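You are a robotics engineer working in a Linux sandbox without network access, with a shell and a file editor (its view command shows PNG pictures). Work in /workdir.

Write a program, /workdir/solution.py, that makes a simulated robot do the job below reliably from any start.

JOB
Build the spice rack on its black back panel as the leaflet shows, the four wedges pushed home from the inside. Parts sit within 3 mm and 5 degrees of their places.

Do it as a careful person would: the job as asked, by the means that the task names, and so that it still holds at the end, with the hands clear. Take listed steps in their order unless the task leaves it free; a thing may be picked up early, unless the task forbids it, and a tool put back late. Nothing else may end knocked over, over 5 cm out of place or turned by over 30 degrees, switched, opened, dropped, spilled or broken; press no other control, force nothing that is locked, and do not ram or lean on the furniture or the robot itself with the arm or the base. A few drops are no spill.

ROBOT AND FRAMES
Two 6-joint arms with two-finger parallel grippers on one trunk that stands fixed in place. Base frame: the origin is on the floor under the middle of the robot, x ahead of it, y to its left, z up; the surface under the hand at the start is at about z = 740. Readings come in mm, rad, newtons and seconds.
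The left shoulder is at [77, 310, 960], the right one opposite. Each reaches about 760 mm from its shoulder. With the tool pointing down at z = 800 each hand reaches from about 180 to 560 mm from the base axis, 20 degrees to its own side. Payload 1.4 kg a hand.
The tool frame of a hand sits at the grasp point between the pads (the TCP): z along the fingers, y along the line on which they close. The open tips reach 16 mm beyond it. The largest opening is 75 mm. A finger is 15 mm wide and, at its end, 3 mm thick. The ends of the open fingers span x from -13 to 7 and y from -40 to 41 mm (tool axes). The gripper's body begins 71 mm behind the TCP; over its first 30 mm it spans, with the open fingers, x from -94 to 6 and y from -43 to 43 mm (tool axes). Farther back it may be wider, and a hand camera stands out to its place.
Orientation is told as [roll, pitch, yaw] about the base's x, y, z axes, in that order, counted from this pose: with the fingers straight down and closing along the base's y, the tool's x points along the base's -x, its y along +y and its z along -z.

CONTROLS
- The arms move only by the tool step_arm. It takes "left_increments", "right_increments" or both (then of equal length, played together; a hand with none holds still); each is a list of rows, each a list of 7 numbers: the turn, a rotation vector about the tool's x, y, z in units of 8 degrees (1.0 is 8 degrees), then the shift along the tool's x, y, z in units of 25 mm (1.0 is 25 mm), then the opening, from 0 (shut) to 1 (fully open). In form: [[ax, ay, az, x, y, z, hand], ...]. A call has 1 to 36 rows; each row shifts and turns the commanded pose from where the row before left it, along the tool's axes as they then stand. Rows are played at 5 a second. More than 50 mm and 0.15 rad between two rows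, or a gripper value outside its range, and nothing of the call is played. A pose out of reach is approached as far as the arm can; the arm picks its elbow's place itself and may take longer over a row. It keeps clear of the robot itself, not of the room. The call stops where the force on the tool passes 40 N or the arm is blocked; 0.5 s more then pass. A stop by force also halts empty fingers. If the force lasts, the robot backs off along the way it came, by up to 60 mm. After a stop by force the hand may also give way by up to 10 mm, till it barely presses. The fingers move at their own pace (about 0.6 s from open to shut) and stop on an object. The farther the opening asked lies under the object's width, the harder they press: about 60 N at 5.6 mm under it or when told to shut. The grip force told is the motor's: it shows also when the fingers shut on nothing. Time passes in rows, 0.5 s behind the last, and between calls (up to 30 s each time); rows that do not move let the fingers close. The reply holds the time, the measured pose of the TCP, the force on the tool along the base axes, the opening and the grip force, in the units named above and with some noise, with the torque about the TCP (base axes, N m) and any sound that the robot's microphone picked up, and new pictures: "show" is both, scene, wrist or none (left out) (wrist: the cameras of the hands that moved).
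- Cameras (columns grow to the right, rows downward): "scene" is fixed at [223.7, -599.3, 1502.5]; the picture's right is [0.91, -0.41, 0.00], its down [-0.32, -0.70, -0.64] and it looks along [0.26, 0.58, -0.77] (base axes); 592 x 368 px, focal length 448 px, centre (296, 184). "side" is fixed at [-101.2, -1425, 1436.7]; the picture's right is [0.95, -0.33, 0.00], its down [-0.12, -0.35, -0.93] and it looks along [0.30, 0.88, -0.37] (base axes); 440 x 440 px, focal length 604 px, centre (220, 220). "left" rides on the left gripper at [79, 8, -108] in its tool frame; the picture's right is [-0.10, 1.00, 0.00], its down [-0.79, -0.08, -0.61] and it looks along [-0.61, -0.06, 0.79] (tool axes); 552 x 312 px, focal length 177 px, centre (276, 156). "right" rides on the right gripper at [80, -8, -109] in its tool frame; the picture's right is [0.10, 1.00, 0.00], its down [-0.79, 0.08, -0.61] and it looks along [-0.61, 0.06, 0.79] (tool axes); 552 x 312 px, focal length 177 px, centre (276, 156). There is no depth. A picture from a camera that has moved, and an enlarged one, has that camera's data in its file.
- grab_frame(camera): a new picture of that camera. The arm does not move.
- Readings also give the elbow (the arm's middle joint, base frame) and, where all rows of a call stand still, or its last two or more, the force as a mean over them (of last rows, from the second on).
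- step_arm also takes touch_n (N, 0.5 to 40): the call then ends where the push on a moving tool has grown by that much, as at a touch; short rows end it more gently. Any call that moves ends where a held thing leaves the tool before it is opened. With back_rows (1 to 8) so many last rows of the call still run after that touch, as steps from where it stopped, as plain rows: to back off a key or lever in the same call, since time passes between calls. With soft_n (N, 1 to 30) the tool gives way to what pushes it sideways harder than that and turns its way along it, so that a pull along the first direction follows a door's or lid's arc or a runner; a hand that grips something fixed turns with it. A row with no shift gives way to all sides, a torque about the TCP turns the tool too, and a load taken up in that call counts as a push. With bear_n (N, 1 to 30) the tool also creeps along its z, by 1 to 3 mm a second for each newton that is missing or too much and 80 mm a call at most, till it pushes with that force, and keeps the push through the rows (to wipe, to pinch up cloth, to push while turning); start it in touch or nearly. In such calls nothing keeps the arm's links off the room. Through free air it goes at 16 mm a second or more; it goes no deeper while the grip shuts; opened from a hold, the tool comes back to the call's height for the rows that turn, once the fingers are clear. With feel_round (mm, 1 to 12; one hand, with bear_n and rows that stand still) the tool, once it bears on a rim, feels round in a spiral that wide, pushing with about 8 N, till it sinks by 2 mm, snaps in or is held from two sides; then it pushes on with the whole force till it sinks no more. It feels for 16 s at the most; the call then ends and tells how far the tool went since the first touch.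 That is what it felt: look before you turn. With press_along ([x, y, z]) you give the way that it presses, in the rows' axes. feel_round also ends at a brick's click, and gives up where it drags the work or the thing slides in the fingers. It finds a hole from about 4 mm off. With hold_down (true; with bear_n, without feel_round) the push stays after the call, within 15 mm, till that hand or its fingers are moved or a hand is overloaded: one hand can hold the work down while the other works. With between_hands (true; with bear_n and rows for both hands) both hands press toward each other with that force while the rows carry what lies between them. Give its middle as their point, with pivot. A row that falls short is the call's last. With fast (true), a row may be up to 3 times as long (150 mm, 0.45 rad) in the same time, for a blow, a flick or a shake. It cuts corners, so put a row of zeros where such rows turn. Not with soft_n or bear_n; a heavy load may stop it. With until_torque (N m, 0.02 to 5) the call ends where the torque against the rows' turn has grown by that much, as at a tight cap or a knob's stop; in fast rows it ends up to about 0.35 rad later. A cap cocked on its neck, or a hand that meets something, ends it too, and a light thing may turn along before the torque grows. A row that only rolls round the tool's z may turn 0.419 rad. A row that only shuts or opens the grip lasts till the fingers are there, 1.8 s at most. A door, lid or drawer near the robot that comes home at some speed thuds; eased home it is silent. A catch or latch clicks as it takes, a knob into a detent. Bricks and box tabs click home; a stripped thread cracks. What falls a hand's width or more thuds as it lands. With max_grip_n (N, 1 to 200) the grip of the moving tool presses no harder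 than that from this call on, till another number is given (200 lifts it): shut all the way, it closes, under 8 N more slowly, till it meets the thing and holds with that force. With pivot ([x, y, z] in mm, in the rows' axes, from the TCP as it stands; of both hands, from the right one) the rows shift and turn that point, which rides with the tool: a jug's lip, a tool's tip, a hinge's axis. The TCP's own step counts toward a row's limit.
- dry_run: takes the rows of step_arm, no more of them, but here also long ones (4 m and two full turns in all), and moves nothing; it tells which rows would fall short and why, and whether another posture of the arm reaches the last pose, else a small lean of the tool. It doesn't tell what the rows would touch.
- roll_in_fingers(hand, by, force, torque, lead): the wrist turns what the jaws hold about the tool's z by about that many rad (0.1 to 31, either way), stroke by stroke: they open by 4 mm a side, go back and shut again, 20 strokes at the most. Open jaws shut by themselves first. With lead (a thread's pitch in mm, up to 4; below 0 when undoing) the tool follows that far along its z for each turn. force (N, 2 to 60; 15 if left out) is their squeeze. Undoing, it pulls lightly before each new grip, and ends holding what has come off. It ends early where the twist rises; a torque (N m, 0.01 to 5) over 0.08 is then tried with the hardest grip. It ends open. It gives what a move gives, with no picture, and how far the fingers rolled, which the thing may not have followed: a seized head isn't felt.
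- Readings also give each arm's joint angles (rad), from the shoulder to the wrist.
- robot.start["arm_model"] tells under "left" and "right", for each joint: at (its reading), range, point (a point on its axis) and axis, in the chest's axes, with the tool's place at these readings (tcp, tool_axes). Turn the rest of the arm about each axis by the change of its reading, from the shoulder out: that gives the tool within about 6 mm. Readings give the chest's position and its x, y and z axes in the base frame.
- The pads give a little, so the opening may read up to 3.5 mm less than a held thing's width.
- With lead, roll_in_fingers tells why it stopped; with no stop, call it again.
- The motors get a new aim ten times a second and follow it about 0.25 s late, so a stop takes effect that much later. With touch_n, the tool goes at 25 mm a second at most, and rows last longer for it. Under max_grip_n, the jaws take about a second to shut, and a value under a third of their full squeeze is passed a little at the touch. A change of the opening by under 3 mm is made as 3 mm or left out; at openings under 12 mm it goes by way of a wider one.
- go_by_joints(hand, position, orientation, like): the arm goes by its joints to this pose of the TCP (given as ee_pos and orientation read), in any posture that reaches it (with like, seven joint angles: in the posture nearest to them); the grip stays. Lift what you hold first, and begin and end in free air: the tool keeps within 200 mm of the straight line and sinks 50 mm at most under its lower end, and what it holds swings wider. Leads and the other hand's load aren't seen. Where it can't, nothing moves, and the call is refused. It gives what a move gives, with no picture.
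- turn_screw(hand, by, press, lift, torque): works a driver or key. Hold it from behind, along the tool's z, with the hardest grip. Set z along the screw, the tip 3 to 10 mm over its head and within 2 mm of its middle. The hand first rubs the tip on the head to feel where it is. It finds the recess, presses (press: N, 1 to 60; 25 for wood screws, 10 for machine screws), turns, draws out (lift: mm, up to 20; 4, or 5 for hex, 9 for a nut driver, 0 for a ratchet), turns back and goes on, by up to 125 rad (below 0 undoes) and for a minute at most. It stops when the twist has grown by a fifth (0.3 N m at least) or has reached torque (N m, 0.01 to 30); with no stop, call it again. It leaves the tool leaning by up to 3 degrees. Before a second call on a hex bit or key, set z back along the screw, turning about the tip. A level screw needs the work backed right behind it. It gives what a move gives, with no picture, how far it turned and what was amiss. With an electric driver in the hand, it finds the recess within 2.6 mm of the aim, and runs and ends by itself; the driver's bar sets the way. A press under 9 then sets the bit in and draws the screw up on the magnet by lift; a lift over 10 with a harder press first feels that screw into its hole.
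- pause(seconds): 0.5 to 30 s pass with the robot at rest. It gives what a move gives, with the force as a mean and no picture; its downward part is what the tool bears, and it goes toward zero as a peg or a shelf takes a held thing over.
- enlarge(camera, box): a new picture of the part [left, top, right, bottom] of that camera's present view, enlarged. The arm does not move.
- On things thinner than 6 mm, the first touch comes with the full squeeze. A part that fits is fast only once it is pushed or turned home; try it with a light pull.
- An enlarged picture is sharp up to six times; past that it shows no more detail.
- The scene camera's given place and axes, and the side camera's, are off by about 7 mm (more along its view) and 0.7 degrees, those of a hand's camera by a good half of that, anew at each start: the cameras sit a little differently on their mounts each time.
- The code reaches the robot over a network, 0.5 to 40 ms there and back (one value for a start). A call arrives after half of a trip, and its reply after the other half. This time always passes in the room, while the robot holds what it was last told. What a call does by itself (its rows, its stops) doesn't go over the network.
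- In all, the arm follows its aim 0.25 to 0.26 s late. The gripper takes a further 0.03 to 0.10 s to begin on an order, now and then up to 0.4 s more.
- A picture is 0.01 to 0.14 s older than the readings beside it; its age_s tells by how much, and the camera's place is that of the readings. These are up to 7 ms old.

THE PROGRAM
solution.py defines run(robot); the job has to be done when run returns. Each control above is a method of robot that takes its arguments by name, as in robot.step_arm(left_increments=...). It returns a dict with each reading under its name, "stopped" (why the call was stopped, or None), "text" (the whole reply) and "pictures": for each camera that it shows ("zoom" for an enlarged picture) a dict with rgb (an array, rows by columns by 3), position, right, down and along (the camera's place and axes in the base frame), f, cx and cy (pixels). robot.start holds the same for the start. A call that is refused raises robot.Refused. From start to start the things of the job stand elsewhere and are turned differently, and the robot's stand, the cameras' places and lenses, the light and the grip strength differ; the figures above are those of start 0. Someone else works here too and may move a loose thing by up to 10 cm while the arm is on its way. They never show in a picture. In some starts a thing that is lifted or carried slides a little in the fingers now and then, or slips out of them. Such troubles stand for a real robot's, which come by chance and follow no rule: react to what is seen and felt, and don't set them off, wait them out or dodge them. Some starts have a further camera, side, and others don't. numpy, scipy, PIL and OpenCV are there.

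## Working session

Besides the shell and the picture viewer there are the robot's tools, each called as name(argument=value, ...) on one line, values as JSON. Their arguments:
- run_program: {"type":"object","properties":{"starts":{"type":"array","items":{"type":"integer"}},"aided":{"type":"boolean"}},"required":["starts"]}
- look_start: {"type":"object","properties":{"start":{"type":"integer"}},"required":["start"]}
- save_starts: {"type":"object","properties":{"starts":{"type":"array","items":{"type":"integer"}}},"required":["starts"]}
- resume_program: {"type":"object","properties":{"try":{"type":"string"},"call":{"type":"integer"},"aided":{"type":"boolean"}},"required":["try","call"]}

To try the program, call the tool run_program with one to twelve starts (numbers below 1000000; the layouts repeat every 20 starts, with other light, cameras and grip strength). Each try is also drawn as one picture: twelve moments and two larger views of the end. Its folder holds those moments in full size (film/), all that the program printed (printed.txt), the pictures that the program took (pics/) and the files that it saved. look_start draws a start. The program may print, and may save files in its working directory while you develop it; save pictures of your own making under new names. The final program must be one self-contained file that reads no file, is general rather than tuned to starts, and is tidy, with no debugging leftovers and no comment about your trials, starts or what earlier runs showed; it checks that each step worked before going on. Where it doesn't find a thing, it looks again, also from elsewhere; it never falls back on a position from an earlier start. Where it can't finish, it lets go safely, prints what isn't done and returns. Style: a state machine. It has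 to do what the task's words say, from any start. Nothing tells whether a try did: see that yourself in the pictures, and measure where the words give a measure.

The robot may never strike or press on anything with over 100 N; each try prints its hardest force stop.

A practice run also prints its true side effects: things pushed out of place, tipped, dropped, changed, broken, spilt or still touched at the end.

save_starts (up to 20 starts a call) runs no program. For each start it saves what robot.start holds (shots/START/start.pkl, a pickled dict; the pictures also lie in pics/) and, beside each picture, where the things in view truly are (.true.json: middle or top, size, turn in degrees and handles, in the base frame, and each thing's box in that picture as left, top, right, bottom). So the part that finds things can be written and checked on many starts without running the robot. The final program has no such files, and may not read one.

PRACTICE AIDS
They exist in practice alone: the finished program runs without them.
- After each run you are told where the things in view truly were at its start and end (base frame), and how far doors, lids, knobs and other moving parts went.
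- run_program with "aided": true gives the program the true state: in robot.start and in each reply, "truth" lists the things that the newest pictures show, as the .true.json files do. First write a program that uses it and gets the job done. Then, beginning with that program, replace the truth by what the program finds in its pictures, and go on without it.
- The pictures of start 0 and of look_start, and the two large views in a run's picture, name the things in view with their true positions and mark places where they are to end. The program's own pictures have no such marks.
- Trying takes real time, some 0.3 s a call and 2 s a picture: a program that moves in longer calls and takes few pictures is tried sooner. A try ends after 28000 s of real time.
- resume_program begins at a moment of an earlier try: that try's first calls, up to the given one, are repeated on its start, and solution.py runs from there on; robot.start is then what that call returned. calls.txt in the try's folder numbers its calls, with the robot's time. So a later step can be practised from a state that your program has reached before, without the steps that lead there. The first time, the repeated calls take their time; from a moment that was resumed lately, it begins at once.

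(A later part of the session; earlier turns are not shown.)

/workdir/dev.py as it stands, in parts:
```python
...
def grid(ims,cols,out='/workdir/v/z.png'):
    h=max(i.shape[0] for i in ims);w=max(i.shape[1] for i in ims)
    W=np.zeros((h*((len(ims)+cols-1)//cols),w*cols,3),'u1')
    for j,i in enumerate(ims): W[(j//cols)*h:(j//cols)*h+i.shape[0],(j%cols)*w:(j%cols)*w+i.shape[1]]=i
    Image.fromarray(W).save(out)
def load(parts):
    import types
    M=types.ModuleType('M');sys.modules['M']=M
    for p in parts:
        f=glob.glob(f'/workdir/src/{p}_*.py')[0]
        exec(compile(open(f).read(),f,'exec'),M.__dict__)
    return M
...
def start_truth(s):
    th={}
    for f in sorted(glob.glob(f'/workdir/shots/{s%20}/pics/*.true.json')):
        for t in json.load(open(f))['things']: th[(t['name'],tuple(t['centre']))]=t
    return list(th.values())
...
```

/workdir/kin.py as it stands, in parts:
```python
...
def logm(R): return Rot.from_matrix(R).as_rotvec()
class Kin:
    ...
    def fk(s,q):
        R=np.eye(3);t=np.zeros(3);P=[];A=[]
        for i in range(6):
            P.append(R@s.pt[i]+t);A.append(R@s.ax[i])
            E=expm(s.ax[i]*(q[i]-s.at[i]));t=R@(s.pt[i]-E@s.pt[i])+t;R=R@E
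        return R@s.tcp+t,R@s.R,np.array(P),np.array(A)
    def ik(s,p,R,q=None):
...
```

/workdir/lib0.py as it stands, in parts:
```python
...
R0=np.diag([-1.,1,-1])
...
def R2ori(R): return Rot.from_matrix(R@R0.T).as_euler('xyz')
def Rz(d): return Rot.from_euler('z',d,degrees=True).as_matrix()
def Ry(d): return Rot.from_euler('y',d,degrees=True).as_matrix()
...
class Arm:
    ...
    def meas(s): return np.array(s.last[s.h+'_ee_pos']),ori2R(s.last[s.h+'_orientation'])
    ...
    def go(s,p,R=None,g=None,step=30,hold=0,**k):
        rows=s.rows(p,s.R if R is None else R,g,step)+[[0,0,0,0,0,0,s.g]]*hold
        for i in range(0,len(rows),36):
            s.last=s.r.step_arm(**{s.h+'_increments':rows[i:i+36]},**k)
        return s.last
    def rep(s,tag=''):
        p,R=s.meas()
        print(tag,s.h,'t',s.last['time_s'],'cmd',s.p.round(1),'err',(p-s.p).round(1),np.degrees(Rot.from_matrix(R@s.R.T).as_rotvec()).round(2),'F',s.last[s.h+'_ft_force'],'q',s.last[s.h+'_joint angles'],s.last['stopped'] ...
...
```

```bash
cd /workdir && cat > lay.py <<'E'
from dev import *
for s in range(20):
    T=start_truth(s)
    S=pickle.load(open(f'shots/{s}/start.pkl','rb'))
    def f(n): return [(*[int(round(x)) for x in t['centre'][:2]],int(round(t['yaw']))) for t in T if t['name']==n]
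    print(s,'B',f('spice rack back'),'S',f('birch side panel')[:1],'R',f('oak guard rail'),'W',f('walnut wedge'),'cams',list(S['pictures']),np.round(S['pictures']['scene']['position']))
names=set()
for s in range(20):
    for t in start_truth(s): names.add(t['name'])
print(names)
print(json.load(open(sorted(glob.glob('shots/0/pics/*scene.true.json'))[0])))
E
python3 lay.py
```

```text
0 B [(499, -40, -95)] S [(500, 210, 0)] R [(328, 114, 103), (309, -202, -82)] W [(645, 256, 160), (620, 310, -15), (488, -335, -18), (647, -79, 67)] cams ['scene', 'right', 'left', 'side'] [ 224. -599. 1502.]
1 B [(518, -74, -112)] S [(500, 160, 0)] R [(296, 80, -89), (320, -203, -79)] W [(373, 225, -143), (695, 181, -15), (438, -394, -154), (341, -378, -169)] cams ['scene', 'right', 'left', 'side'] [ 603.  387. 1646.]
2 B [(530, -10, 93)] S [(500, 210, 0)] R [(321, 122, -104), (318, -216, 86)] W [(384, 324, 114), (667, 199, -18), (303, -388, -104), (385, -374, 50)] cams ['scene', 'right', 'left', 'side'] [ -73. -429. 1639.]
3 B [(462, -14, -91)] S [(450, 210, 0)] R [(278, 142, -87), (275, -205, -84)] W [(289, 347, 77), (591, 291, -119), (581, -181, -6), (452, -393, -31)] cams ['scene', 'right', 'left', 'side'] [ 640.  820. 1877.]
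4 B [(526, -18, -86)] S [(500, 210, 0)] R [(312, 116, -102), (341, -267, 91)] W [(659, 339, 7), (530, 345, -93), (391, 4, -93), (639, -181, 172)] cams ['scene', 'right', 'left', 'side'] [ 162.  543. 1647.]
5 B [(491, -22, 96)] S [(500, 210, 0)] R [(297, 85, 79), (300, -285, -104)] W [(708, 268, 7), (681, 360, 63), (635, -60, 114), (512, -328, -145)] cams ['scene', 'right', 'left', 'side'] [ 790. -542. 1605.]
6 B [(454, -25, -99)] S [(450, 210, 0)] R [(277, 123, -84), (276, -249, 87)] W [(567, 324, 72), (477, 328, -9), (293, -71, 73), (564, -381, 108)] cams ['scene', 'right', 'left', 'side'] [ 701. -678. 1454.]
7 B [(528, -33, -101)] S [(500, 210, 0)] R [(610, 311, 177), (324, -38, 67)] W [(367, 252, -81), (539, 368, -155), (475, -367, 4), (511, -424, -64)] cams ['scene', 'right', 'left', 'side'] [ 342.  665. 1590.]
8 B [(519, -20, -87)] S [(500, 210, 0)] R [(362, 146, -88), (299, -182, -88)] W [(297, 280, -127), (657, 348, 94), (502, -362, -11), (482, -427, 142)] cams ['scene', 'right', 'left', 'side'] [  68.  944. 1706.]
9 B [(524, -26, -91)] S [(500, 210, 0)] R [(331, 78, -82), (334, -193, -85)] W [(408, 336, -141), (675, 216, -42), (616, -366, 86), (440, -343, 156)] cams ['scene', 'right', 'left', 'side'] [ 322.  451. 1644.]
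10 B [(382, -19, -89)] S [(400, 210, 0)] R [(226, 82, -95), (218, -194, -96)] W [(501, 310, -164), (210, 279, 101), (317, -353, 88), (519, -359, -128)] cams ['scene', 'right', 'left', 'side'] [ 586.  446. 1630.]
11 B [(539, -89, -88)] S [(500, 160, 0)] R [(317, 42, 101), (306, -230, -95)] W [(337, 268, 64), (443, 277, 47), (461, -393, 119), (581, -406, 99)] cams ['scene', 'right', 'left', 'side'] [ 711.  640. 1887.]
12 B [(505, -33, -80)] S [(500, 210, 0)] R [(329, 101, -93), (319, -214, -79)] W [(471, 355, -161), (597, 260, -40), (396, -394, -58), (518, -390, 108)] cams ['scene', 'right', 'left', 'side'] [ 623. 1023. 1534.]
13 B [(542, -24, -93)] S [(500, 210, 0)] R [(335, 208, -99), (332, -284, 85)] W [(505, 336, 36), (671, 273, -49), (437, -329, -19), (382, -117, 147)] cams ['scene', 'right', 'left', 'side'] [   4. -650. 1930.]
14 B [(479, -37, -94)] S [(450, 210, 0)] R [(291, 88, 92), (260, -291, -84)] W [(641, 319, 134), (322, 354, 131), (270, -120, 42), (344, -322, -32)] cams ['scene', 'right', 'left', 'side'] [  665. -1000.  1594.]
15 B [(510, -17, -105)] S [(500, 210, 0)] R [(274, 209, -93), (345, -180, -90)] W [(354, 236, -6), (360, 186, -155), (298, -239, 70), (584, -418, -37)] cams ['scene', 'right', 'left', 'side'] [  46. -999. 1719.]
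16 B [(543, -26, -93)] S [(500, 210, 0)] R [(304, 103, -91), (332, -195, -96)] W [(380, 252, -40), (333, 287, -86), (495, -410, 57), (452, -333, -70)] cams ['scene', 'right', 'left', 'side'] [  -12. -1315.  1877.]
17 B [(489, -35, -88)] S [(450, 210, 0)] R [(278, 103, 73), (260, -169, -93)] W [(302, 356, 114), (428, 334, 162), (477, -420, 70), (385, -416, -109)] cams ['scene', 'right', 'left', 'side'] [ 559.  645. 1483.]
18 B [(509, -72, -91)] S [(500, 160, 0)] R [(311, 48, -102), (321, -261, -92)] W [(678, 206, -8), (475, 281, -76), (419, -420, -159), (426, -235, 166)] cams ['scene', 'right', 'left', 'side'] [ 781.  670. 1369.]
19 B [(486, -11, -91)] S [(500, 210, 0)] R [(338, 120, 89), (323, -168, -92)] W [(345, 278, -7), (406, 323, -71), (472, -373, 100), (522, -355, -28)] cams ['scene', 'right', 'left', 'side'] [ 166. -745. 1329.]
{'oak guard rail', 'walnut wedge', 'blue plug', 'yellow rocker switch', 'green plug', 'birch side panel', 'clear fuse cover', 'black divider', 'green rocker switch', 'leaflet', 'spice rack back', 'white rocker switch', 'white shelf strip'}
{'time_s': 0.0, 'things': [{'name': 'spice rack back', 'centre': [499.0, -40.0, 746.0], 'size': [260.0, 200.0, 12.0], 'yaw': -95.0, 'tilt': 0, 'foot_top_z': [740.0, 752.0], 'box': [256, 140, 375, 255]}, {'name': 'birch side panel', 'centre': [500.0, 210.0, 795.0], 'size': [190.0, 12.0, 98.0], 'yaw': 0.0, 'tilt': 0, 'foot_top_z': [746.0, 844.0], 'box': [265, 81, 301, 109]}, {'name': 'white shelf strip', 'centre': [500.0, -215.0, 776.0], 'size': [244.0, 9.0, 60.0], 'yaw': 0.0, 'tilt': 0, 'foot_top_z': [746.0, 806.0], 'box': [287, 215, 407, 281]}, {'name': 'oak guard rail', 'centre': [328.0, 114.0, 744.0], 'size': [254.0, 34.0, 9.0], 'yaw': 103.0, 'tilt': 0, 'foot_top_z': [740.0, 749.0], 'box': [179, 134, 246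, 208]}, {'name': 'walnut wedge', 'centre': [645.0, 256.0, 751.0], 'size': [46.0, 9.0, 22.0], 'yaw': 160.0, 'tilt': 0, 'foot_top_z': [740.0, 762.0], 'box': [302, 89, 319, 98]}, {'name': 'walnut wedge', 'centre': [620.0, 310.0, 751.0], 'size': [46.0, 9.0, 22.0], 'yaw': -15.0, 'tilt': 0, 'foot_top_z': [740.0, 762.0], 'box': [289, 81, 302, 89]}, {'name': 'birch side panel', 'centre': [500.0, 155.0, 795.0], 'size': [190.0, 12.0, 98.0], 'yaw': 0.0, 'tilt': 0, 'foot_top_z': [746.0, 844.0], 'box': [279, 94, 311, 131]}, {'name': 'white shelf strip', 'centre': [500.0, -270.0, 776.0], 'size': [244.0, 9.0, 60.0], 'yaw': 0.0, 'tilt': 0, 'foot_top_z': [746.0, 806.0], 'box': [300, 237, 423, 306]}, {'name': 'oak guard rail', 'centre': [309.0, -202.0, 744.0], 'size': [254.0, 34.0, 9.0], 'yaw': -82.0, 'tilt': 0, 'foot_top_z': [740.0, 749.0], 'box': [215, 234, 294, 351]}, {'name': 'walnut wedge', 'centre': [488.0, -335.0, 751.0], 'size': [46.0, 9.0, 22.0], 'yaw': -18.0, 'tilt': 0, 'foot_top_z': [740.0, 762.0], 'box': [359, 306, 386, 317]}, {'name': 'walnut wedge', 'centre': [647.0, -79.0, 751.0], 'size': [46.0, 9.0, 22.0], 'yaw': 67.0, 'tilt': 0, 'foot_top_z': [740.0, 762.0], 'box': [372, 175, 380, 193]}, {'name': 'black divider', 'centre': [500.0, 265.0, 776.0], 'size': [122.0, 9.0, 60.0], 'yaw': 0.0, 'tilt': 0, 'foot_top_z': [746.0, 806.0], 'box': [265, 82, 280, 99]}, {'name': 'green rocker switch', 'centre': [360.0, 510.0, 760.0], 'size': [25.0, 44.0, 40.0], 'yaw': -90.0, 'tilt': 0, 'foot_top_z': [740.0, 779.0]}, {'name': 'white rocker switch', 'centre': [440.0, 510.0, 760.0], 'size': [25.0, 44.0, 40.0], 'yaw': -90.0, 'tilt': 0, 'foot_top_z': [740.0, 779.0]}, {'name': 'clear fuse cover', 'centre': [335.0, 630.0, 752.0], 'size': [118.0, 28.0, 25.0], 'yaw': -90.0, 'tilt': 0, 'foot_top_z':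 [740.0, 765.0]}, {'name': 'yellow rocker switch', 'centre': [520.0, 510.0, 760.0], 'size': [25.0, 44.0, 40.0], 'yaw': -90.0, 'tilt': 0, 'foot_top_z': [740.0, 779.0]}]}
```

```bash
cd /workdir && python3 -c "
from dev import *
ims=[]
for s in (0,5,10):
    S=pickle.load(open(f'shots/{s}/start.pkl','rb'))
    for h in ('left','right'): ims.append(S['pictures'][h]['rgb'])
grid(ims,2)
S=pickle.load(open('shots/0/start.pkl','rb'))
print(S.keys()); print(S['arm_model']['right']); print({k:v for k,v in S['pictures']['right'].items() if k!='rgb'})
"
```

```text
dict_keys(['stopped', 'text', 'time_s', 'left_ee_pos', 'left_orientation', 'left_ft_force', 'left_ft_torque', 'left_width', 'left_gripper_force', 'left_joint angles', 'left_elbow', 'right_ee_pos', 'right_orientation', 'right_ft_force', 'right_ft_torque', 'right_width', 'right_gripper_force', 'right_joint angles', 'right_elbow', 'chest position', 'chest axes', 'pictures', 'arm_model'])
{'at': [0.51609, 0.22986, 0.0, 1.54566, 1.36118, 1.56486, 0.51191], 'range': [[-2.58309, 3.01942], [-1.53589, 2.05949], [0.0, 0.0], [0.03491, 3.05433], [-1.53589, 1.53589], [0.03491, 3.10669], [-2.05949, 2.05949]], 'point': [[60.0, -300.0, -40.9], [77.4, -290.1, 0.0], [77.4, -290.1, 0.0], [129.7, -260.4, 257.1], [349.0, -136.0, 266.0], [383.6, -116.4, 192.2], [349.3, -135.6, 156.7]], 'axis': [[0.0, 0.0, 1.0], [-0.4935, 0.8698, 0.0], [0.0, 0.0, 0.0], [-0.4935, 0.8698, 0.0], [-0.4935, 0.8698, 0.0], [-0.8698, -0.4935, -0.0049], [0.0013, 0.0076, -1.0]], 'slides': [False, False, False, False, False, False, False], 'tcp': [305.5, -134.8, 25.6], 'tool_axes': [[-1.0, -0.0042, -0.0013], [-0.0042, 1.0, 0.0076], [0.0013, 0.0076, -1.0]]}
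{'position': array([ 225.4, -144. , 1094.8]), 'right': array([-0.1 ,  0.99,  0.01]), 'down': array([0.79, 0.08, 0.61]), 'along': array([ 0.61,  0.07, -0.79]), 'f': 176.7, 'cx': 276.0, 'cy': 156.0, 'age_s': 0.024}
```

View /workdir/v/z.png

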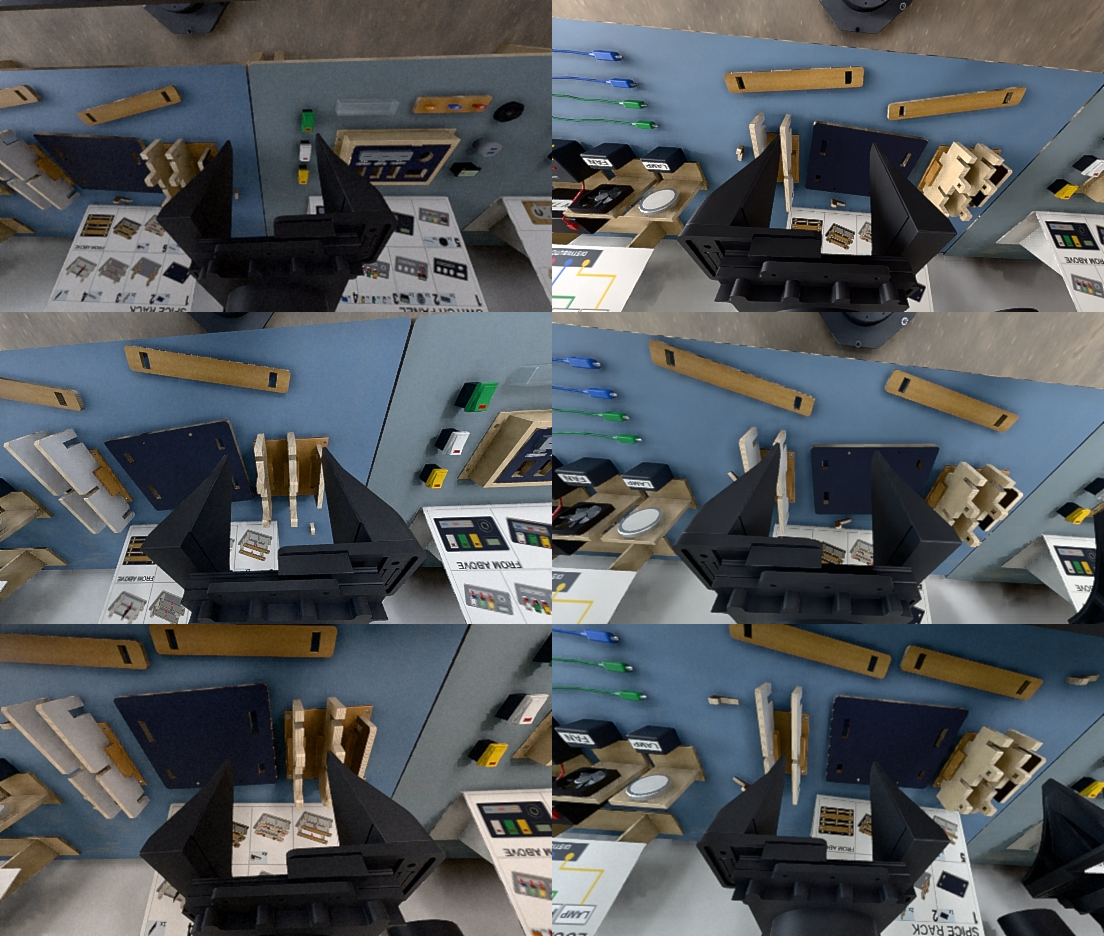

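```bash
cd /workdir && cat > solution.py <<'E'
import os,sys
sys.path.insert(0,'/workdir')
from lib0 import *
from kin import *
def run(robot):
    A=Arm(robot,'right');S=[]
    K=Kin(robot.start['arm_model']['right'])
    rng=np.random.default_rng(0)
    for p0,Rr in(([430,-100,900.],Ry(-15)@R0),([450,-120,900.],Rz(80)@Ry(-15)@R0)):
        r=robot.go_by_joints(hand='right',position=p0,orientation=list(R2ori(Rr)))
        print(r['text'])
        A.last=r;A.p=np.array(p0);A.R=Rr;A.rep()
        q0,_=K.ik(np.array(p0),Rr,np.array(r['right_joint angles'])[J])
        q=q0.copy()
        for i in range(70):
            if i<36:
                if i%6==0: d=rng.choice([-1,1],6)
                q=q+d*np.radians(.12)*np.array([1,1,1,3,3,3])
            else: q=q0+rng.standard_normal(6)*np.radians(.4)*np.array([1,1,1,3,3,3])
            p,R=K.fk(q)[:2]
            A.go(p,R,show='none',hold=(3 if i>55 else 0))
            S.append((q.copy(),p,R,*A.meas(),np.array(A.last['right_joint angles'])[J],A.last['right_ft_force'],A.last['time_s']))
    print(A.last['text'])
    pickle.dump((robot.start['arm_model'],S),open('S.pkl','wb'))
E
```

```text
(no output)
```

run_program(starts=[3,12])

```text
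start 3: the program ran to its end; ended at 124 s after 142 calls; force stops 0; side effects: none; picture: runs/009_start3/film.png
truly, at the start (base frame, mm): spice rack back middle [462.0, -14.0, 746.0], turned -91.0 degrees; birch side panel middle [450.0, 210.0, 795.0], turned 0.0 degrees; white shelf strip middle [450.0, -215.0, 776.0], turned 0.0 degrees; oak guard rail middle [278.0, 142.0, 744.0], turned -87.0 degrees; walnut wedge middle [289.0, 347.0, 751.0], turned 77.0 degrees; walnut wedge middle [591.0, 291.0, 751.0], turned -119.0 degrees; birch side panel middle [450.0, 155.0, 795.0], turned 0.0 degrees; white shelf strip middle [450.0, -270.0, 776.0], turned 0.0 degrees; oak guard rail middle [275.0, -205.0, 744.0], turned -84.0 degrees; walnut wedge middle [581.0, -181.0, 751.0], turned -6.0 degrees; walnut wedge middle [452.0, -393.0, 751.0], turned -31.0 degrees; black divider middle [450.0, 265.0, 776.0], turned 0.0 degrees; green rocker switch middle [310.0, 510.0, 760.0], turned -90.0 degrees; white rocker switch middle [390.0, 510.0, 760.0], turned -90.0 degrees; clear fuse cover middle [285.0, 630.0, 752.0], turned -90.0 degrees; yellow rocker switch middle [470.0, 510.0, 760.0], turned -90.0 degrees
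truly, at the end (base frame, mm): spice rack back middle [462.0, -14.0, 746.0], turned -91.0 degrees; birch side panel middle [450.0, 210.0, 795.0], turned 0.0 degrees; white shelf strip middle [450.0, -215.0, 776.0], turned 0.0 degrees; oak guard rail middle [278.0, 142.0, 744.0], turned -87.0 degrees; walnut wedge middle [289.0, 347.0, 751.0], turned 77.0 degrees; walnut wedge middle [591.0, 291.0, 751.0], turned -119.0 degrees; birch side panel middle [450.0, 155.0, 795.0], turned 0.0 degrees; white shelf strip middle [450.0, -270.0, 776.0], turned 0.0 degrees; oak guard rail middle [275.0, -205.0, 744.0], turned -84.0 degrees; walnut wedge middle [581.0, -181.0, 751.0], turned -6.0 degrees; walnut wedge middle [452.0, -393.0, 751.0], turned -31.0 degrees; black divider middle [450.0, 265.0, 776.0], turned 0.0 degrees; green rocker switch middle [310.0, 510.0, 760.0], turned -90.0 degrees; white rocker switch middle [390.0, 510.0, 760.0], turned -90.0 degrees; leaflet middle [736.0, -58.0, 873.0], turned -87.0 degrees; clear fuse cover middle [285.0, 630.0, 752.0], turned -90.0 degrees
022.7]
left_orientation: [0.007, 0.0, 0.007]
left_ft_force: [-1.0, -0.4, -0.6]
left_ft_torque: [0.0, -0.02, 0.0]
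left_width: 75.0
left_gripper_force: 0.1
left_joint angles: [-0.613, 0.075, 0.0, 1.58, 1.484, 1.578, -0.607]
left_elbow: [92.0, 323.1, 1223.0]
right_ee_pos: [428.7, -100.0, 901.1]
right_orientation: [0.003, -0.255, -0.003]
right_ft_force: [-6.1, -3.2, -0.4]
right_ft_torque: [0.04, 0.02, -0.02]
right_width: 75.0
right_gripper_force: 0.0
right_joint angles: [0.496, 0.534, 0.0, 1.445, 0.935, 1.689, 0.485]
right_elbow: [195.9, -227.0, 1186.9]
chest position: [0.2, -0.1, 960.1]
chest axes: [[1.0, 0.0, 0.0], [0.0, 1.0, 0.0], [0.0, 0.0, 1.0]]
 right t 0.9 cmd [ 430. -100.  900.] err [-1.3  0.   1.1] [ 0.17  0.39 -0.13] F [-6.1, -3.2, -0.4] q [0.496, 0.534, 0.0, 1.445, 0.935, 1.689, 0.485] None
time_s: 63.1
left_ee_pos: [252.5, 467.2, 1022.7]
left_orientation: [0.007, 0.0, 0.005]
left_ft_force: [0.0, 0.4, 0.3]
left_ft_torque: [0.02, -0.02, 0.02]
left_width: 75.0
left_gripper_force: 0.0
left_joint angles: [-0.613, 0.075, 0.0, 1.578, 1.484, 1.578, -0.607]
left_elbow: [93.1, 322.9, 1222.9]
right_ee_pos: [450.3, -120.1, 900.5]
right_orientation: [-0.004, -0.26, 1.391]
right_ft_force: [-7.7, -3.1, -1.2]
right_ft_torque: [0.01, -0.04, -0.08]
right_width: 75.0
right_gripper_force: 0.1
right_joint angles: [0.431, 0.593, 0.0, 1.351, 1.044, 1.361, -0.942]
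right_elbow: [211.9, -230.1, 1178.9]
chest position: [0.2, -0.1, 960.1]
chest axes: [[1.0, 0.0, 0.0], [0.0, 1.0, 0.0], [0.0, 0.0, 1.0]]
 right t 63.1 cmd [ 450. -120.  900.] err [ 0.3 -0.1  0.5] [-0.14 -0.2  -0.36] F [-7.7, -3.1, -1.2] q [0.431, 0.593, 0.0, 1.351, 1.044, 1.361, -0.942] None
time_s: 123.6
left_ee_pos: [252.5, 467.2, 1022.7]
left_orientation: [0.007, 0.0, 0.005]
left_ft_force: [0.0, 0.2, 0.2]
left_mean force: [0.15, -0.21, 0.25]
left_ft_torque: [-0.02, 0.0, -0.01]
left_width: 75.0
left_gripper_force: 0.0
left_joint angles: [-0.613, 0.075, 0.0, 1.578, 1.484, 1.578, -0.607]
left_elbow: [93.1, 322.9, 1222.9]
right_ee_pos: [443.3, -125.2, 898.6]
right_orientation: [0.024, -0.236, 1.353]
right_ft_force: [5.6, 2.2, -0.5]
right_mean force: [4.89, 2.44, -0.16]
right_ft_torque: [-0.01, -0.01, 0.01]
right_width: 75.0
right_gripper_force: 0.1
right_joint angles: [0.429, 0.595, 0.0, 1.353, 1.068, 1.368, -0.913]
right_elbow: [213.0, -230.0, 1179.1]
right joints allow a turn about the tool's z of: [3.142, -1.047]
chest position: [0.2, -0.1, 960.1]
chest axes: [[1.0, 0.0, 0.0], [0.0, 1.0, 0.0], [0.0, 0.0, 1.0]]

start 12: the program ran to its end; ended at 123 s after 142 calls; force stops 0; side effects: none; picture: runs/009_start12/film.png
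truly, at the start (base frame, mm): spice rack back middle [505.0, -33.0, 746.0], turned -80.0 degrees; birch side panel middle [500.0, 210.0, 795.0], turned 0.0 degrees; white shelf strip middle [500.0, -215.0, 776.0], turned 0.0 degrees; oak guard rail middle [329.0, 101.0, 744.0], turned -93.0 degrees; walnut wedge middle [471.0, 355.0, 751.0], turned -161.0 degrees; walnut wedge middle [597.0, 260.0, 751.0], turned -40.0 degrees; birch side panel middle [500.0, 155.0, 795.0], turned 0.0 degrees; white shelf strip middle [500.0, -270.0, 776.0], turned 0.0 degrees; oak guard rail middle [319.0, -214.0, 744.0], turned -79.0 degrees; walnut wedge middle [396.0, -394.0, 751.0], turned -58.0 degrees; walnut wedge middle [518.0, -390.0, 751.0], turned 108.0 degrees; black divider middle [500.0, 265.0, 776.0], turned 0.0 degrees; leaflet middle [750.0, 75.0, 873.0], turned -87.0 degrees
truly, at the end (base frame, mm): spice rack back middle [505.0, -33.0, 746.0], turned -80.0 degrees; birch side panel middle [500.0, 210.0, 795.0], turned 0.0 degrees; white shelf strip middle [500.0, -215.0, 776.0], turned 0.0 degrees; oak guard rail middle [329.0, 101.0, 744.0], turned -93.0 degrees; walnut wedge middle [471.0, 355.0, 751.0], turned -161.0 degrees; walnut wedge middle [597.0, 260.0, 751.0], turned -40.0 degrees; birch side panel middle [500.0, 155.0, 795.0], turned 0.0 degrees; white shelf strip middle [500.0, -270.0, 776.0], turned 0.0 degrees; oak guard rail middle [319.0, -214.0, 744.0], turned -79.0 degrees; walnut wedge middle [396.0, -394.0, 751.0], turned -58.0 degrees; walnut wedge middle [518.0, -390.0, 751.0], turned 108.0 degrees; black divider middle [500.0, 265.0, 776.0], turned 0.0 degrees; leaflet middle [750.0, 75.0, 873.0], turned -87.0 degrees; green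 plug middle [427.0, -521.0, 747.0], turned 0.0 degrees; green plug middle [382.0, -521.0, 747.0], turned 0.0 degrees; blue plug middle [342.0, -521.0, 747.0], turned 0.0 degrees
 956.7]
left_orientation: [-0.009, 0.001, -0.003]
left_ft_force: [-1.3, -0.1, 0.6]
left_ft_torque: [0.02, 0.01, 0.01]
left_width: 75.0
left_gripper_force: 0.1
left_joint angles: [0.593, 0.367, 0.0, 1.484, 1.288, 1.564, 0.588]
left_elbow: [155.1, 236.0, 1205.8]
right_ee_pos: [429.6, -99.1, 902.1]
right_orientation: [0.007, -0.265, -0.002]
right_ft_force: [-2.3, -0.9, 1.3]
right_ft_torque: [0.04, 0.06, -0.01]
right_width: 75.0
right_gripper_force: 0.1
right_joint angles: [0.497, 0.529, 0.0, 1.45, 0.927, 1.691, 0.483]
right_elbow: [195.1, -227.1, 1188.1]
chest position: [-0.1, 0.1, 960.0]
chest axes: [[1.0, 0.0, 0.0], [0.0, 1.0, 0.0], [0.0, 0.0, 1.0]]
 right t 1.0 cmd [ 430. -100.  900.] err [-0.4  0.9  2.1] [ 0.39 -0.18 -0.01] F [-2.3, -0.9, 1.3] q [0.497, 0.529, 0.0, 1.45, 0.927, 1.691, 0.483] None
time_s: 62.6
left_ee_pos: [320.0, 93.8, 956.6]
left_orientation: [-0.009, 0.001, -0.003]
left_ft_force: [-0.4, 0.1, 0.0]
left_ft_torque: [0.01, 0.01, -0.01]
left_width: 75.0
left_gripper_force: 0.0
left_joint angles: [0.593, 0.367, 0.0, 1.484, 1.288, 1.564, 0.588]
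left_elbow: [155.1, 236.0, 1205.8]
right_ee_pos: [450.7, -120.7, 900.7]
right_orientation: [-0.005, -0.258, 1.394]
right_ft_force: [-4.4, -1.4, -1.7]
right_ft_torque: [0.0, -0.07, -0.09]
right_width: 75.0
right_gripper_force: 0.1
right_joint angles: [0.431, 0.593, 0.0, 1.347, 1.045, 1.363, -0.946]
right_elbow: [211.9, -230.0, 1179.1]
chest position: [-0.1, 0.1, 960.0]
chest axes: [[1.0, 0.0, 0.0], [0.0, 1.0, 0.0], [0.0, 0.0, 1.0]]
 right t 62.6 cmd [ 450. -120.  900.] err [ 0.7 -0.7  0.7] [-0.26 -0.23 -0.2 ] F [-4.4, -1.4, -1.7] q [0.431, 0.593, 0.0, 1.347, 1.045, 1.363, -0.946] None
time_s: 123.2
left_ee_pos: [320.0, 93.8, 956.6]
left_orientation: [-0.009, 0.001, -0.003]
left_ft_force: [-0.3, 0.1, -0.4]
left_mean force: [-0.06, 0.22, 0.01]
left_ft_torque: [-0.01, 0.0, 0.0]
left_width: 75.0
left_gripper_force: 0.0
left_joint angles: [0.593, 0.367, 0.0, 1.484, 1.288, 1.564, 0.59]
left_elbow: [155.1, 236.0, 1205.8]
right_ee_pos: [443.1, -124.6, 898.1]
right_orientation: [0.025, -0.241, 1.351]
right_ft_force: [2.8, 1.3, -1.2]
right_mean force: [2.54, 1.61, -0.82]
right_ft_torque: [0.05, 0.03, 0.04]
right_width: 75.0
right_gripper_force: 0.1
right_joint angles: [0.429, 0.593, 0.0, 1.358, 1.063, 1.365, -0.911]
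right_elbow: [211.9, -230.2, 1179.1]
right joints allow a turn about the tool's z of: [3.142, -1.047]
chest position: [-0.1, 0.1, 960.0]
chest axes: [[1.0, 0.0, 0.0], [0.0, 1.0, 0.0], [0.0, 0.0, 1.0]]
```

```bash
cd /workdir && cat > t3.py <<'E'
from dev import *
from kin import *
for s in (3,12):
    am,S=pickle.load(open(f'runs/009_start{s}/S.pkl','rb'));K=Kin(am['right'])
    qc=np.array([e[0] for e in S]);qr=np.array([e[5] for e in S])
    qm=np.array([K.ik(e[3],e[4],e[5])[0] for e in S])
    print('fk-read',np.array([K.fk(e[5])[0]-e[3] for e in S]).mean(0),np.array([K.fk(e[5])[0]-e[3] for e in S]).std(0))
    L=np.degrees(qc-qm);dq=np.degrees(np.diff(qm,axis=0,prepend=qm[:1]));dc=np.degrees(np.diff(qc,axis=0,prepend=qc[:1]))
    if s==3:
        for i in list(range(0,24))+list(range(44,52))+list(range(60,68)): print(i,dc[i],dq[i],L[i],np.round(S[i][3]-S[i][1],1))
    for j in range(6):
        up=dq[:,j]>.06;dn=dq[:,j]<-.06
        print(j,'up %.2f %.2f dn %.2f %.2f'%(L[up,j].mean(),L[up,j].std(),L[dn,j].mean(),L[dn,j].std()))
E
python3 t3.py
```

```text
fk-read [0.07 0.01 0.03] [0.27 0.28 0.3 ]
0 [0. 0. 0. 0. 0. 0.] [0. 0. 0. 0. 0. 0.] [ 0.01 -0.09  0.28 -0.37 -0.   -0.36] [-0.2  0.1  0.6]
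1 [ 0.12  0.12  0.12 -0.36 -0.36 -0.36] [ 0.12  0.2   0.01 -0.16 -0.03 -0.43] [ 0.01 -0.17  0.39 -0.57 -0.34 -0.29] [-0.1 -1.   0.5]
2 [ 0.12  0.12  0.12 -0.36 -0.36 -0.36] [ 0.06 -0.09  0.66 -0.96 -0.41 -0.6 ] [ 0.07  0.04 -0.14  0.03 -0.29 -0.05] [ 0.2 -1.4 -0.4]
3 [ 0.12  0.12  0.12 -0.36 -0.36 -0.36] [ 0.13  0.24 -0.16 -0.09 -0.54 -0.32] [ 0.06 -0.08  0.14 -0.24 -0.11 -0.09] [ 0.  -0.8  0. ]
4 [ 0.12  0.12  0.12 -0.36 -0.36 -0.36] [ 0.14 -0.08  0.54 -0.61 -0.2  -0.11] [ 0.05  0.12 -0.28  0.01 -0.26 -0.35] [-0.5 -1.3 -0.4]
5 [ 0.12  0.12  0.12 -0.36 -0.36 -0.36] [ 0.25  0.06  0.01 -0.34 -0.16 -0.34] [-0.09  0.18 -0.17 -0.01 -0.47 -0.37] [-0.3 -0.7  0.4]
6 [-0.12 -0.12 -0.12  0.36  0.36  0.36] [-0.13 -0.08  0.02 -0.05  0.03 -0.08] [-0.07  0.14 -0.31  0.4  -0.14  0.07] [ 0.2  0.2 -0.3]
7 [-0.12 -0.12 -0.12  0.36  0.36  0.36] [-0.17 -0.1   0.08  0.03  0.04  0.17] [-0.02  0.12 -0.51  0.73  0.18  0.27] [ 0.2  0.7 -1.3]
8 [-0.12 -0.12 -0.12  0.36  0.36  0.36] [-0.13  0.11 -0.55  0.88  0.12  0.09] [-0.01 -0.11 -0.08  0.21  0.42  0.54] [-0.3  0.9 -1.1]
9 [-0.12 -0.12 -0.12  0.36  0.36  0.36] [-0.09  0.   -0.18  0.34  0.59  0.54] [-0.04 -0.23 -0.02  0.23  0.19  0.36] [ 0.1  0.8 -1.6]
10 [-0.12 -0.12 -0.12  0.36  0.36  0.36] [-0.29 -0.05 -0.16  0.33  0.12  0.4 ] [ 0.12 -0.3   0.02  0.26  0.43  0.32] [ 0.6  0.5 -1.9]
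11 [-0.12 -0.12 -0.12  0.36  0.36  0.36] [ 0.   -0.15 -0.05  0.35  0.53  0.3 ] [ 0.   -0.27 -0.05  0.27  0.27  0.38] [ 0.2  0.7 -2. ]
12 [0.12 0.12 0.12 0.36 0.36 0.36] [ 0.1   0.16 -0.33  0.64  0.17  0.15] [ 0.02 -0.31  0.4  -0.01  0.46  0.59] [ 0.9  1.4 -0.3]
13 [0.12 0.12 0.12 0.36 0.36 0.36] [ 0.26 -0.23  0.58  0.26  0.76  0.89] [-0.12  0.04 -0.06  0.09  0.06  0.07] [-0.4  0.9  0. ]
14 [0.12 0.12 0.12 0.36 0.36 0.36] [ 0.03 -0.06  0.51  0.04  0.17  0.2 ] [-0.03  0.22 -0.45  0.41  0.25  0.23] [-0.7  0.5 -0.4]
15 [0.12 0.12 0.12 0.36 0.36 0.36] [0.   0.09 0.04 0.34 0.26 0.28] [ 0.09  0.25 -0.37  0.43  0.35  0.31] [0.  0.2 0.1]
16 [0.12 0.12 0.12 0.36 0.36 0.36] [ 0.15  0.18 -0.2   0.57  0.39  0.22] [ 0.06  0.19 -0.05  0.21  0.32  0.45] [0.5 0.5 1.1]
17 [0.12 0.12 0.12 0.36 0.36 0.36] [ 0.16  0.32 -0.    0.42  0.46  0.42] [ 0.02 -0.01  0.07  0.15  0.21  0.39] [0.6 0.6 0.2]
18 [ 0.12  0.12 -0.12  0.36  0.36 -0.36] [-0.02 -0.17  0.43 -0.01  0.09 -0.1 ] [ 0.16  0.28 -0.48  0.52  0.48  0.13] [-0.1  0.2 -0.2]
19 [ 0.12  0.12 -0.12  0.36  0.36 -0.36] [ 0.36  0.19 -0.47  0.62  0.72  0.02] [-0.08  0.21 -0.14  0.27  0.12 -0.25] [0.2 1.3 0.8]
20 [ 0.12  0.12 -0.12  0.36  0.36 -0.36] [-0.01  0.18 -0.17  0.45  0.27 -0.23] [ 0.05  0.15 -0.08  0.18  0.21 -0.38] [0.3 0.8 0.6]
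21 [ 0.12  0.12 -0.12  0.36  0.36 -0.36] [ 0.04  0.1  -0.1   0.4   0.2  -0.36] [ 0.13  0.17 -0.1   0.13  0.37 -0.38] [0.1 0.6 0.6]
22 [ 0.12  0.12 -0.12  0.36  0.36 -0.36] [ 0.06  0.32 -0.3   0.38  0.3  -0.22] [ 0.19 -0.03  0.07  0.11  0.43 -0.52] [ 0.7  0.8 -0. ]
23 [ 0.12  0.12 -0.12  0.36  0.36 -0.36] [ 0.18 -0.13  0.34  0.06  0.62 -0.55] [ 0.13  0.22 -0.39  0.42  0.17 -0.32] [ 0.2 -0.1 -0.3]
44 [ 0.81  1.   -0.44 -2.05 -0.33  1.13] [ 0.87  0.72 -0.44 -1.9  -0.09  1.12] [ 0.15  0.11 -0.06 -0.3   0.09  0.29] [-0.9 -1.7  0.3]
45 [-0.23 -0.78  0.48  1.06 -0.86  0.3 ] [-0.15 -0.28  0.07  0.89 -0.43  0.28] [ 0.07 -0.39  0.35 -0.13 -0.34  0.31] [ 1.4 -1.2 -1.2]
46 [-0.38  1.05 -0.65  0.82  0.34 -2.43] [-0.42  0.45 -0.19  0.45  0.08 -1.8 ] [ 0.11  0.2  -0.12  0.25 -0.07 -0.31] [ 1.  -0.3  0.9]
47 [-0.53 -0.55  0.16  2.31 -0.45  3.34] [-0.53 -0.19  0.08  2.38 -0.38  2.47] [ 0.11 -0.16 -0.04  0.18 -0.15  0.55] [ 0.9 -1.3 -1.3]
48 [ 0.4   0.38 -0.41 -2.44  1.21 -0.79] [ 0.33  0.12 -0.52 -2.04  0.73 -0.14] [ 0.17  0.1   0.07 -0.22  0.33 -0.1 ] [-0.3 -0.4  0.9]
49 [ 0.18 -0.86 -0.36 -0.8   0.3  -0.05] [ 0.17 -0.33 -0.59 -0.53  0.25 -0.26] [ 0.18 -0.44  0.29 -0.49  0.39  0.11] [-0.9 -0.8 -2. ]
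50 [-0.13 -0.2   0.89  0.15 -1.46 -0.44] [-0.07 -0.4   0.92 -0.18 -0.81 -0.23] [ 0.12 -0.24  0.25 -0.17 -0.26 -0.11] [ 1.1 -1.2 -0.6]
51 [-0.83  0.58 -0.58  1.67  0.76 -0.5 ] [-0.77  0.25 -0.25  1.17  0.32 -0.37] [ 0.05  0.1  -0.07  0.32  0.18 -0.24] [0.9 0.8 0.4]
60 [-0.33 -0.05  1.2   2.82 -0.51 -1.43] [-0.29 -0.08  1.06  2.33 -0.1  -1.12] [ 0.06 -0.15  0.34  0.09 -0.14 -0.12] [2.1 0.3 0.6]
61 [ 0.87  0.46 -0.3   0.12  1.    2.23] [0.68 0.25 0.28 0.   0.48 1.5 ] [ 0.25  0.06 -0.24  0.21  0.38  0.61] [ 0.1 -1.2 -0.6]
62 [-0.41 -0.43 -1.02  1.18 -3.42 -0.73] [-0.24 -0.13 -1.23  1.15 -2.75 -0.09] [ 0.08 -0.23 -0.03  0.23 -0.29 -0.03] [ 1.2 -0.9 -1.7]
63 [-0.33 -0.36  0.83 -1.48  1.8   0.91] [-0.4  -0.17  0.49 -0.91  1.24  0.25] [ 0.15 -0.42  0.32 -0.33  0.27  0.63] [-0.1 -0.9 -1.6]
64 [-0.11  0.97 -0.1  -0.33 -1.81 -2.19] [-0.05  0.49  0.21 -0.41 -1.25 -1.12] [ 0.1   0.06  0.01 -0.25 -0.29 -0.45] [-0.1 -1.5  0.4]
65 [ 0.63 -0.58 -0.25  2.54  0.79  0.87] [ 0.45 -0.41 -0.06  1.85  0.19  0.07] [ 0.28 -0.1  -0.19  0.43  0.31  0.34] [ 1.2 -0.8 -1.5]
66 [-0.62  0.25 -0.15 -2.71 -0.39  1.58] [-0.52  0.16 -0.25 -2.3  -0.14  1.57] [ 0.17 -0.   -0.09  0.02  0.06  0.35] [ 0.2 -1.4 -0.5]
67 [ 0.51 -0.43  0.33 -0.82  1.36  0.78] [ 0.52 -0.28  0.33 -0.68  1.3   0.68] [ 0.16 -0.15 -0.1  -0.11  0.12  0.45] [-0.5 -1.6 -1.6]
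0 up 0.07 0.10 dn 0.03 0.09
1 up 0.06 0.14 dn -0.10 0.17
2 up -0.09 0.22 dn 0.03 0.22
3 up 0.16 0.20 dn -0.13 0.21
4 up 0.26 0.16 dn -0.22 0.18
5 up 0.31 0.15 dn -0.20 0.21
fk-read [-0.02 -0.04  0.01] [0.27 0.29 0.31]
0 up 0.04 0.11 dn 0.02 0.11
1 up 0.04 0.18 dn -0.06 0.21
2 up -0.18 0.27 dn -0.01 0.34
3 up 0.21 0.26 dn -0.06 0.27
4 up 0.20 0.16 dn -0.23 0.18
5 up 0.27 0.16 dn -0.19 0.19
```

```bash
cd /workdir && cat > t3.py <<'E'
from dev import *
from kin import *
for s in (3,12):
    am,S=pickle.load(open(f'runs/009_start{s}/S.pkl','rb'));K=Kin(am['right'])
    qc=np.array([e[0] for e in S]);qm=np.array([e[5] for e in S])
    print('ori fk-read',np.array([np.degrees(logm(K.fk(e[5])[1]@e[4].T)) for e in S]).std(0))
    L=np.degrees(qc-qm);dq=np.degrees(np.diff(qm,axis=0,prepend=qm[:1]));dc=np.degrees(np.diff(qc,axis=0,prepend=qc[:1]))
    if s==3:
        for i in list(range(0,16))+list(range(60,66)): print(i,dc[i],dq[i],L[i],np.round(S[i][3]-S[i][1],1))
    for j in range(6):
        up=dq[:,j]>.1;dn=dq[:,j]<-.1
        print(j,'up %.2f %.2f dn %.2f %.2f'%(L[up,j].mean(),L[up,j].std(),L[dn,j].mean(),L[dn,j].std()))
E
python3 t3.py
```

```text
ori fk-read [0.05 0.06 0.05]
0 [0. 0. 0. 0. 0. 0.] [0. 0. 0. 0. 0. 0.] [ 0.07 -0.04  0.25 -0.32 -0.   -0.37] [-0.2  0.1  0.6]
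1 [ 0.12  0.12  0.12 -0.36 -0.36 -0.36] [ 0.11  0.29  0.   -0.11  0.   -0.52] [ 0.08 -0.21  0.37 -0.56 -0.36 -0.21] [-0.1 -1.   0.5]
2 [ 0.12  0.12  0.12 -0.36 -0.36 -0.36] [ 0.11 -0.11  0.63 -0.92 -0.4  -0.4 ] [ 0.08  0.02 -0.14 -0.01 -0.32 -0.17] [ 0.2 -1.4 -0.4]
3 [ 0.12  0.12  0.12 -0.36 -0.36 -0.36] [ 0.11  0.11  0.   -0.17 -0.52 -0.52] [ 0.09  0.03 -0.02 -0.19 -0.17 -0.02] [ 0.  -0.8  0. ]
4 [ 0.12  0.12  0.12 -0.36 -0.36 -0.36] [ 0.17  0.11  0.4  -0.52 -0.17  0.  ] [ 0.04  0.03 -0.3  -0.04 -0.35 -0.38] [-0.5 -1.3 -0.4]
5 [ 0.12  0.12  0.12 -0.36 -0.36 -0.36] [ 0.23  0.    0.06 -0.4  -0.34 -0.4 ] [-0.07  0.15 -0.24  0.   -0.37 -0.34] [-0.3 -0.7  0.4]
6 [-0.12 -0.12 -0.12  0.36  0.36  0.36] [-0.11 -0.11 -0.06  0.    0.11  0.  ] [-0.08  0.15 -0.3   0.36 -0.12  0.02] [ 0.2  0.2 -0.3]
7 [-0.12 -0.12 -0.12  0.36  0.36  0.36] [-0.23  0.    0.    0.    0.    0.11] [ 0.03  0.03 -0.42  0.72  0.24  0.27] [ 0.2  0.7 -1.3]
8 [-0.12 -0.12 -0.12  0.36  0.36  0.36] [-0.06  0.   -0.4   0.8   0.23  0.11] [-0.03 -0.09 -0.14  0.28  0.37  0.52] [-0.3  0.9 -1.1]
9 [-0.12 -0.12 -0.12  0.36  0.36  0.36] [-0.11  0.   -0.23  0.4   0.57  0.52] [-0.04 -0.21 -0.03  0.24  0.15  0.36] [ 0.1  0.8 -1.6]
10 [-0.12 -0.12 -0.12  0.36  0.36  0.36] [-0.29  0.   -0.11  0.29  0.11  0.34] [ 0.13 -0.33 -0.04  0.31  0.4   0.38] [ 0.6  0.5 -1.9]
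11 [-0.12 -0.12 -0.12  0.36  0.36  0.36] [ 0.   -0.11 -0.17  0.52  0.46  0.4 ] [ 0.01 -0.34  0.02  0.16  0.3   0.33] [ 0.2  0.7 -2. ]
12 [0.12 0.12 0.12 0.36 0.36 0.36] [ 0.06  0.   -0.11  0.4   0.23  0.11] [ 0.07 -0.22  0.25  0.12  0.43  0.58] [ 0.9  1.4 -0.3]
13 [0.12 0.12 0.12 0.36 0.36 0.36] [ 0.34 -0.11  0.29  0.52  0.69  0.92] [-0.15  0.02  0.08 -0.04  0.1   0.02] [-0.4  0.9  0. ]
14 [0.12 0.12 0.12 0.36 0.36 0.36] [ 0.   -0.06  0.63  0.    0.23  0.11] [-0.03  0.2  -0.43  0.32  0.23  0.27] [-0.7  0.5 -0.4]
15 [0.12 0.12 0.12 0.36 0.36 0.36] [0.   0.06 0.11 0.29 0.17 0.29] [ 0.09  0.26 -0.42  0.39  0.42  0.34] [0.  0.2 0.1]
60 [-0.33 -0.05  1.2   2.82 -0.51 -1.43] [-0.34  0.    0.92  2.41 -0.11 -1.2 ] [ 0.14 -0.26  0.46 -0.02 -0.11 -0.07] [2.1 0.3 0.6]
61 [ 0.87  0.46 -0.3   0.12  1.    2.23] [0.74 0.17 0.4  0.   0.63 1.6 ] [ 0.27  0.03 -0.24  0.1   0.25  0.55] [ 0.1 -1.2 -0.6]
62 [-0.41 -0.43 -1.02  1.18 -3.42 -0.73] [-0.23 -0.11 -1.38  1.2  -2.81 -0.11] [ 0.08 -0.28  0.11  0.07 -0.36 -0.07] [ 1.2 -0.9 -1.7]
63 [-0.33 -0.36  0.83 -1.48  1.8   0.91] [-0.4  -0.17  0.57 -1.03  1.2   0.23] [ 0.16 -0.47  0.38 -0.37  0.23  0.62] [-0.1 -0.9 -1.6]
64 [-0.11  0.97 -0.1  -0.33 -1.81 -2.19] [ 0.    0.52  0.23 -0.4  -1.32 -1.09] [ 0.05 -0.01  0.04 -0.3  -0.26 -0.49] [-0.1 -1.5  0.4]
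65 [ 0.63 -0.58 -0.25  2.54  0.79  0.87] [ 0.4  -0.52  0.06  1.83  0.23  0.06] [ 0.27 -0.07 -0.27  0.41  0.31  0.32] [ 1.2 -0.8 -1.5]
0 up 0.08 0.10 dn 0.04 0.09
1 up 0.07 0.14 dn -0.12 0.17
2 up -0.05 0.22 dn 0.06 0.21
3 up 0.16 0.20 dn -0.13 0.23
4 up 0.25 0.16 dn -0.25 0.14
5 up 0.30 0.16 dn -0.22 0.17
ori fk-read [0.05 0.07 0.05]
0 up 0.03 0.12 dn 0.04 0.12
1 up 0.05 0.18 dn -0.09 0.21
2 up -0.17 0.29 dn -0.01 0.34
3 up 0.23 0.25 dn -0.11 0.23
4 up 0.22 0.14 dn -0.21 0.21
5 up 0.29 0.15 dn -0.20 0.14
```

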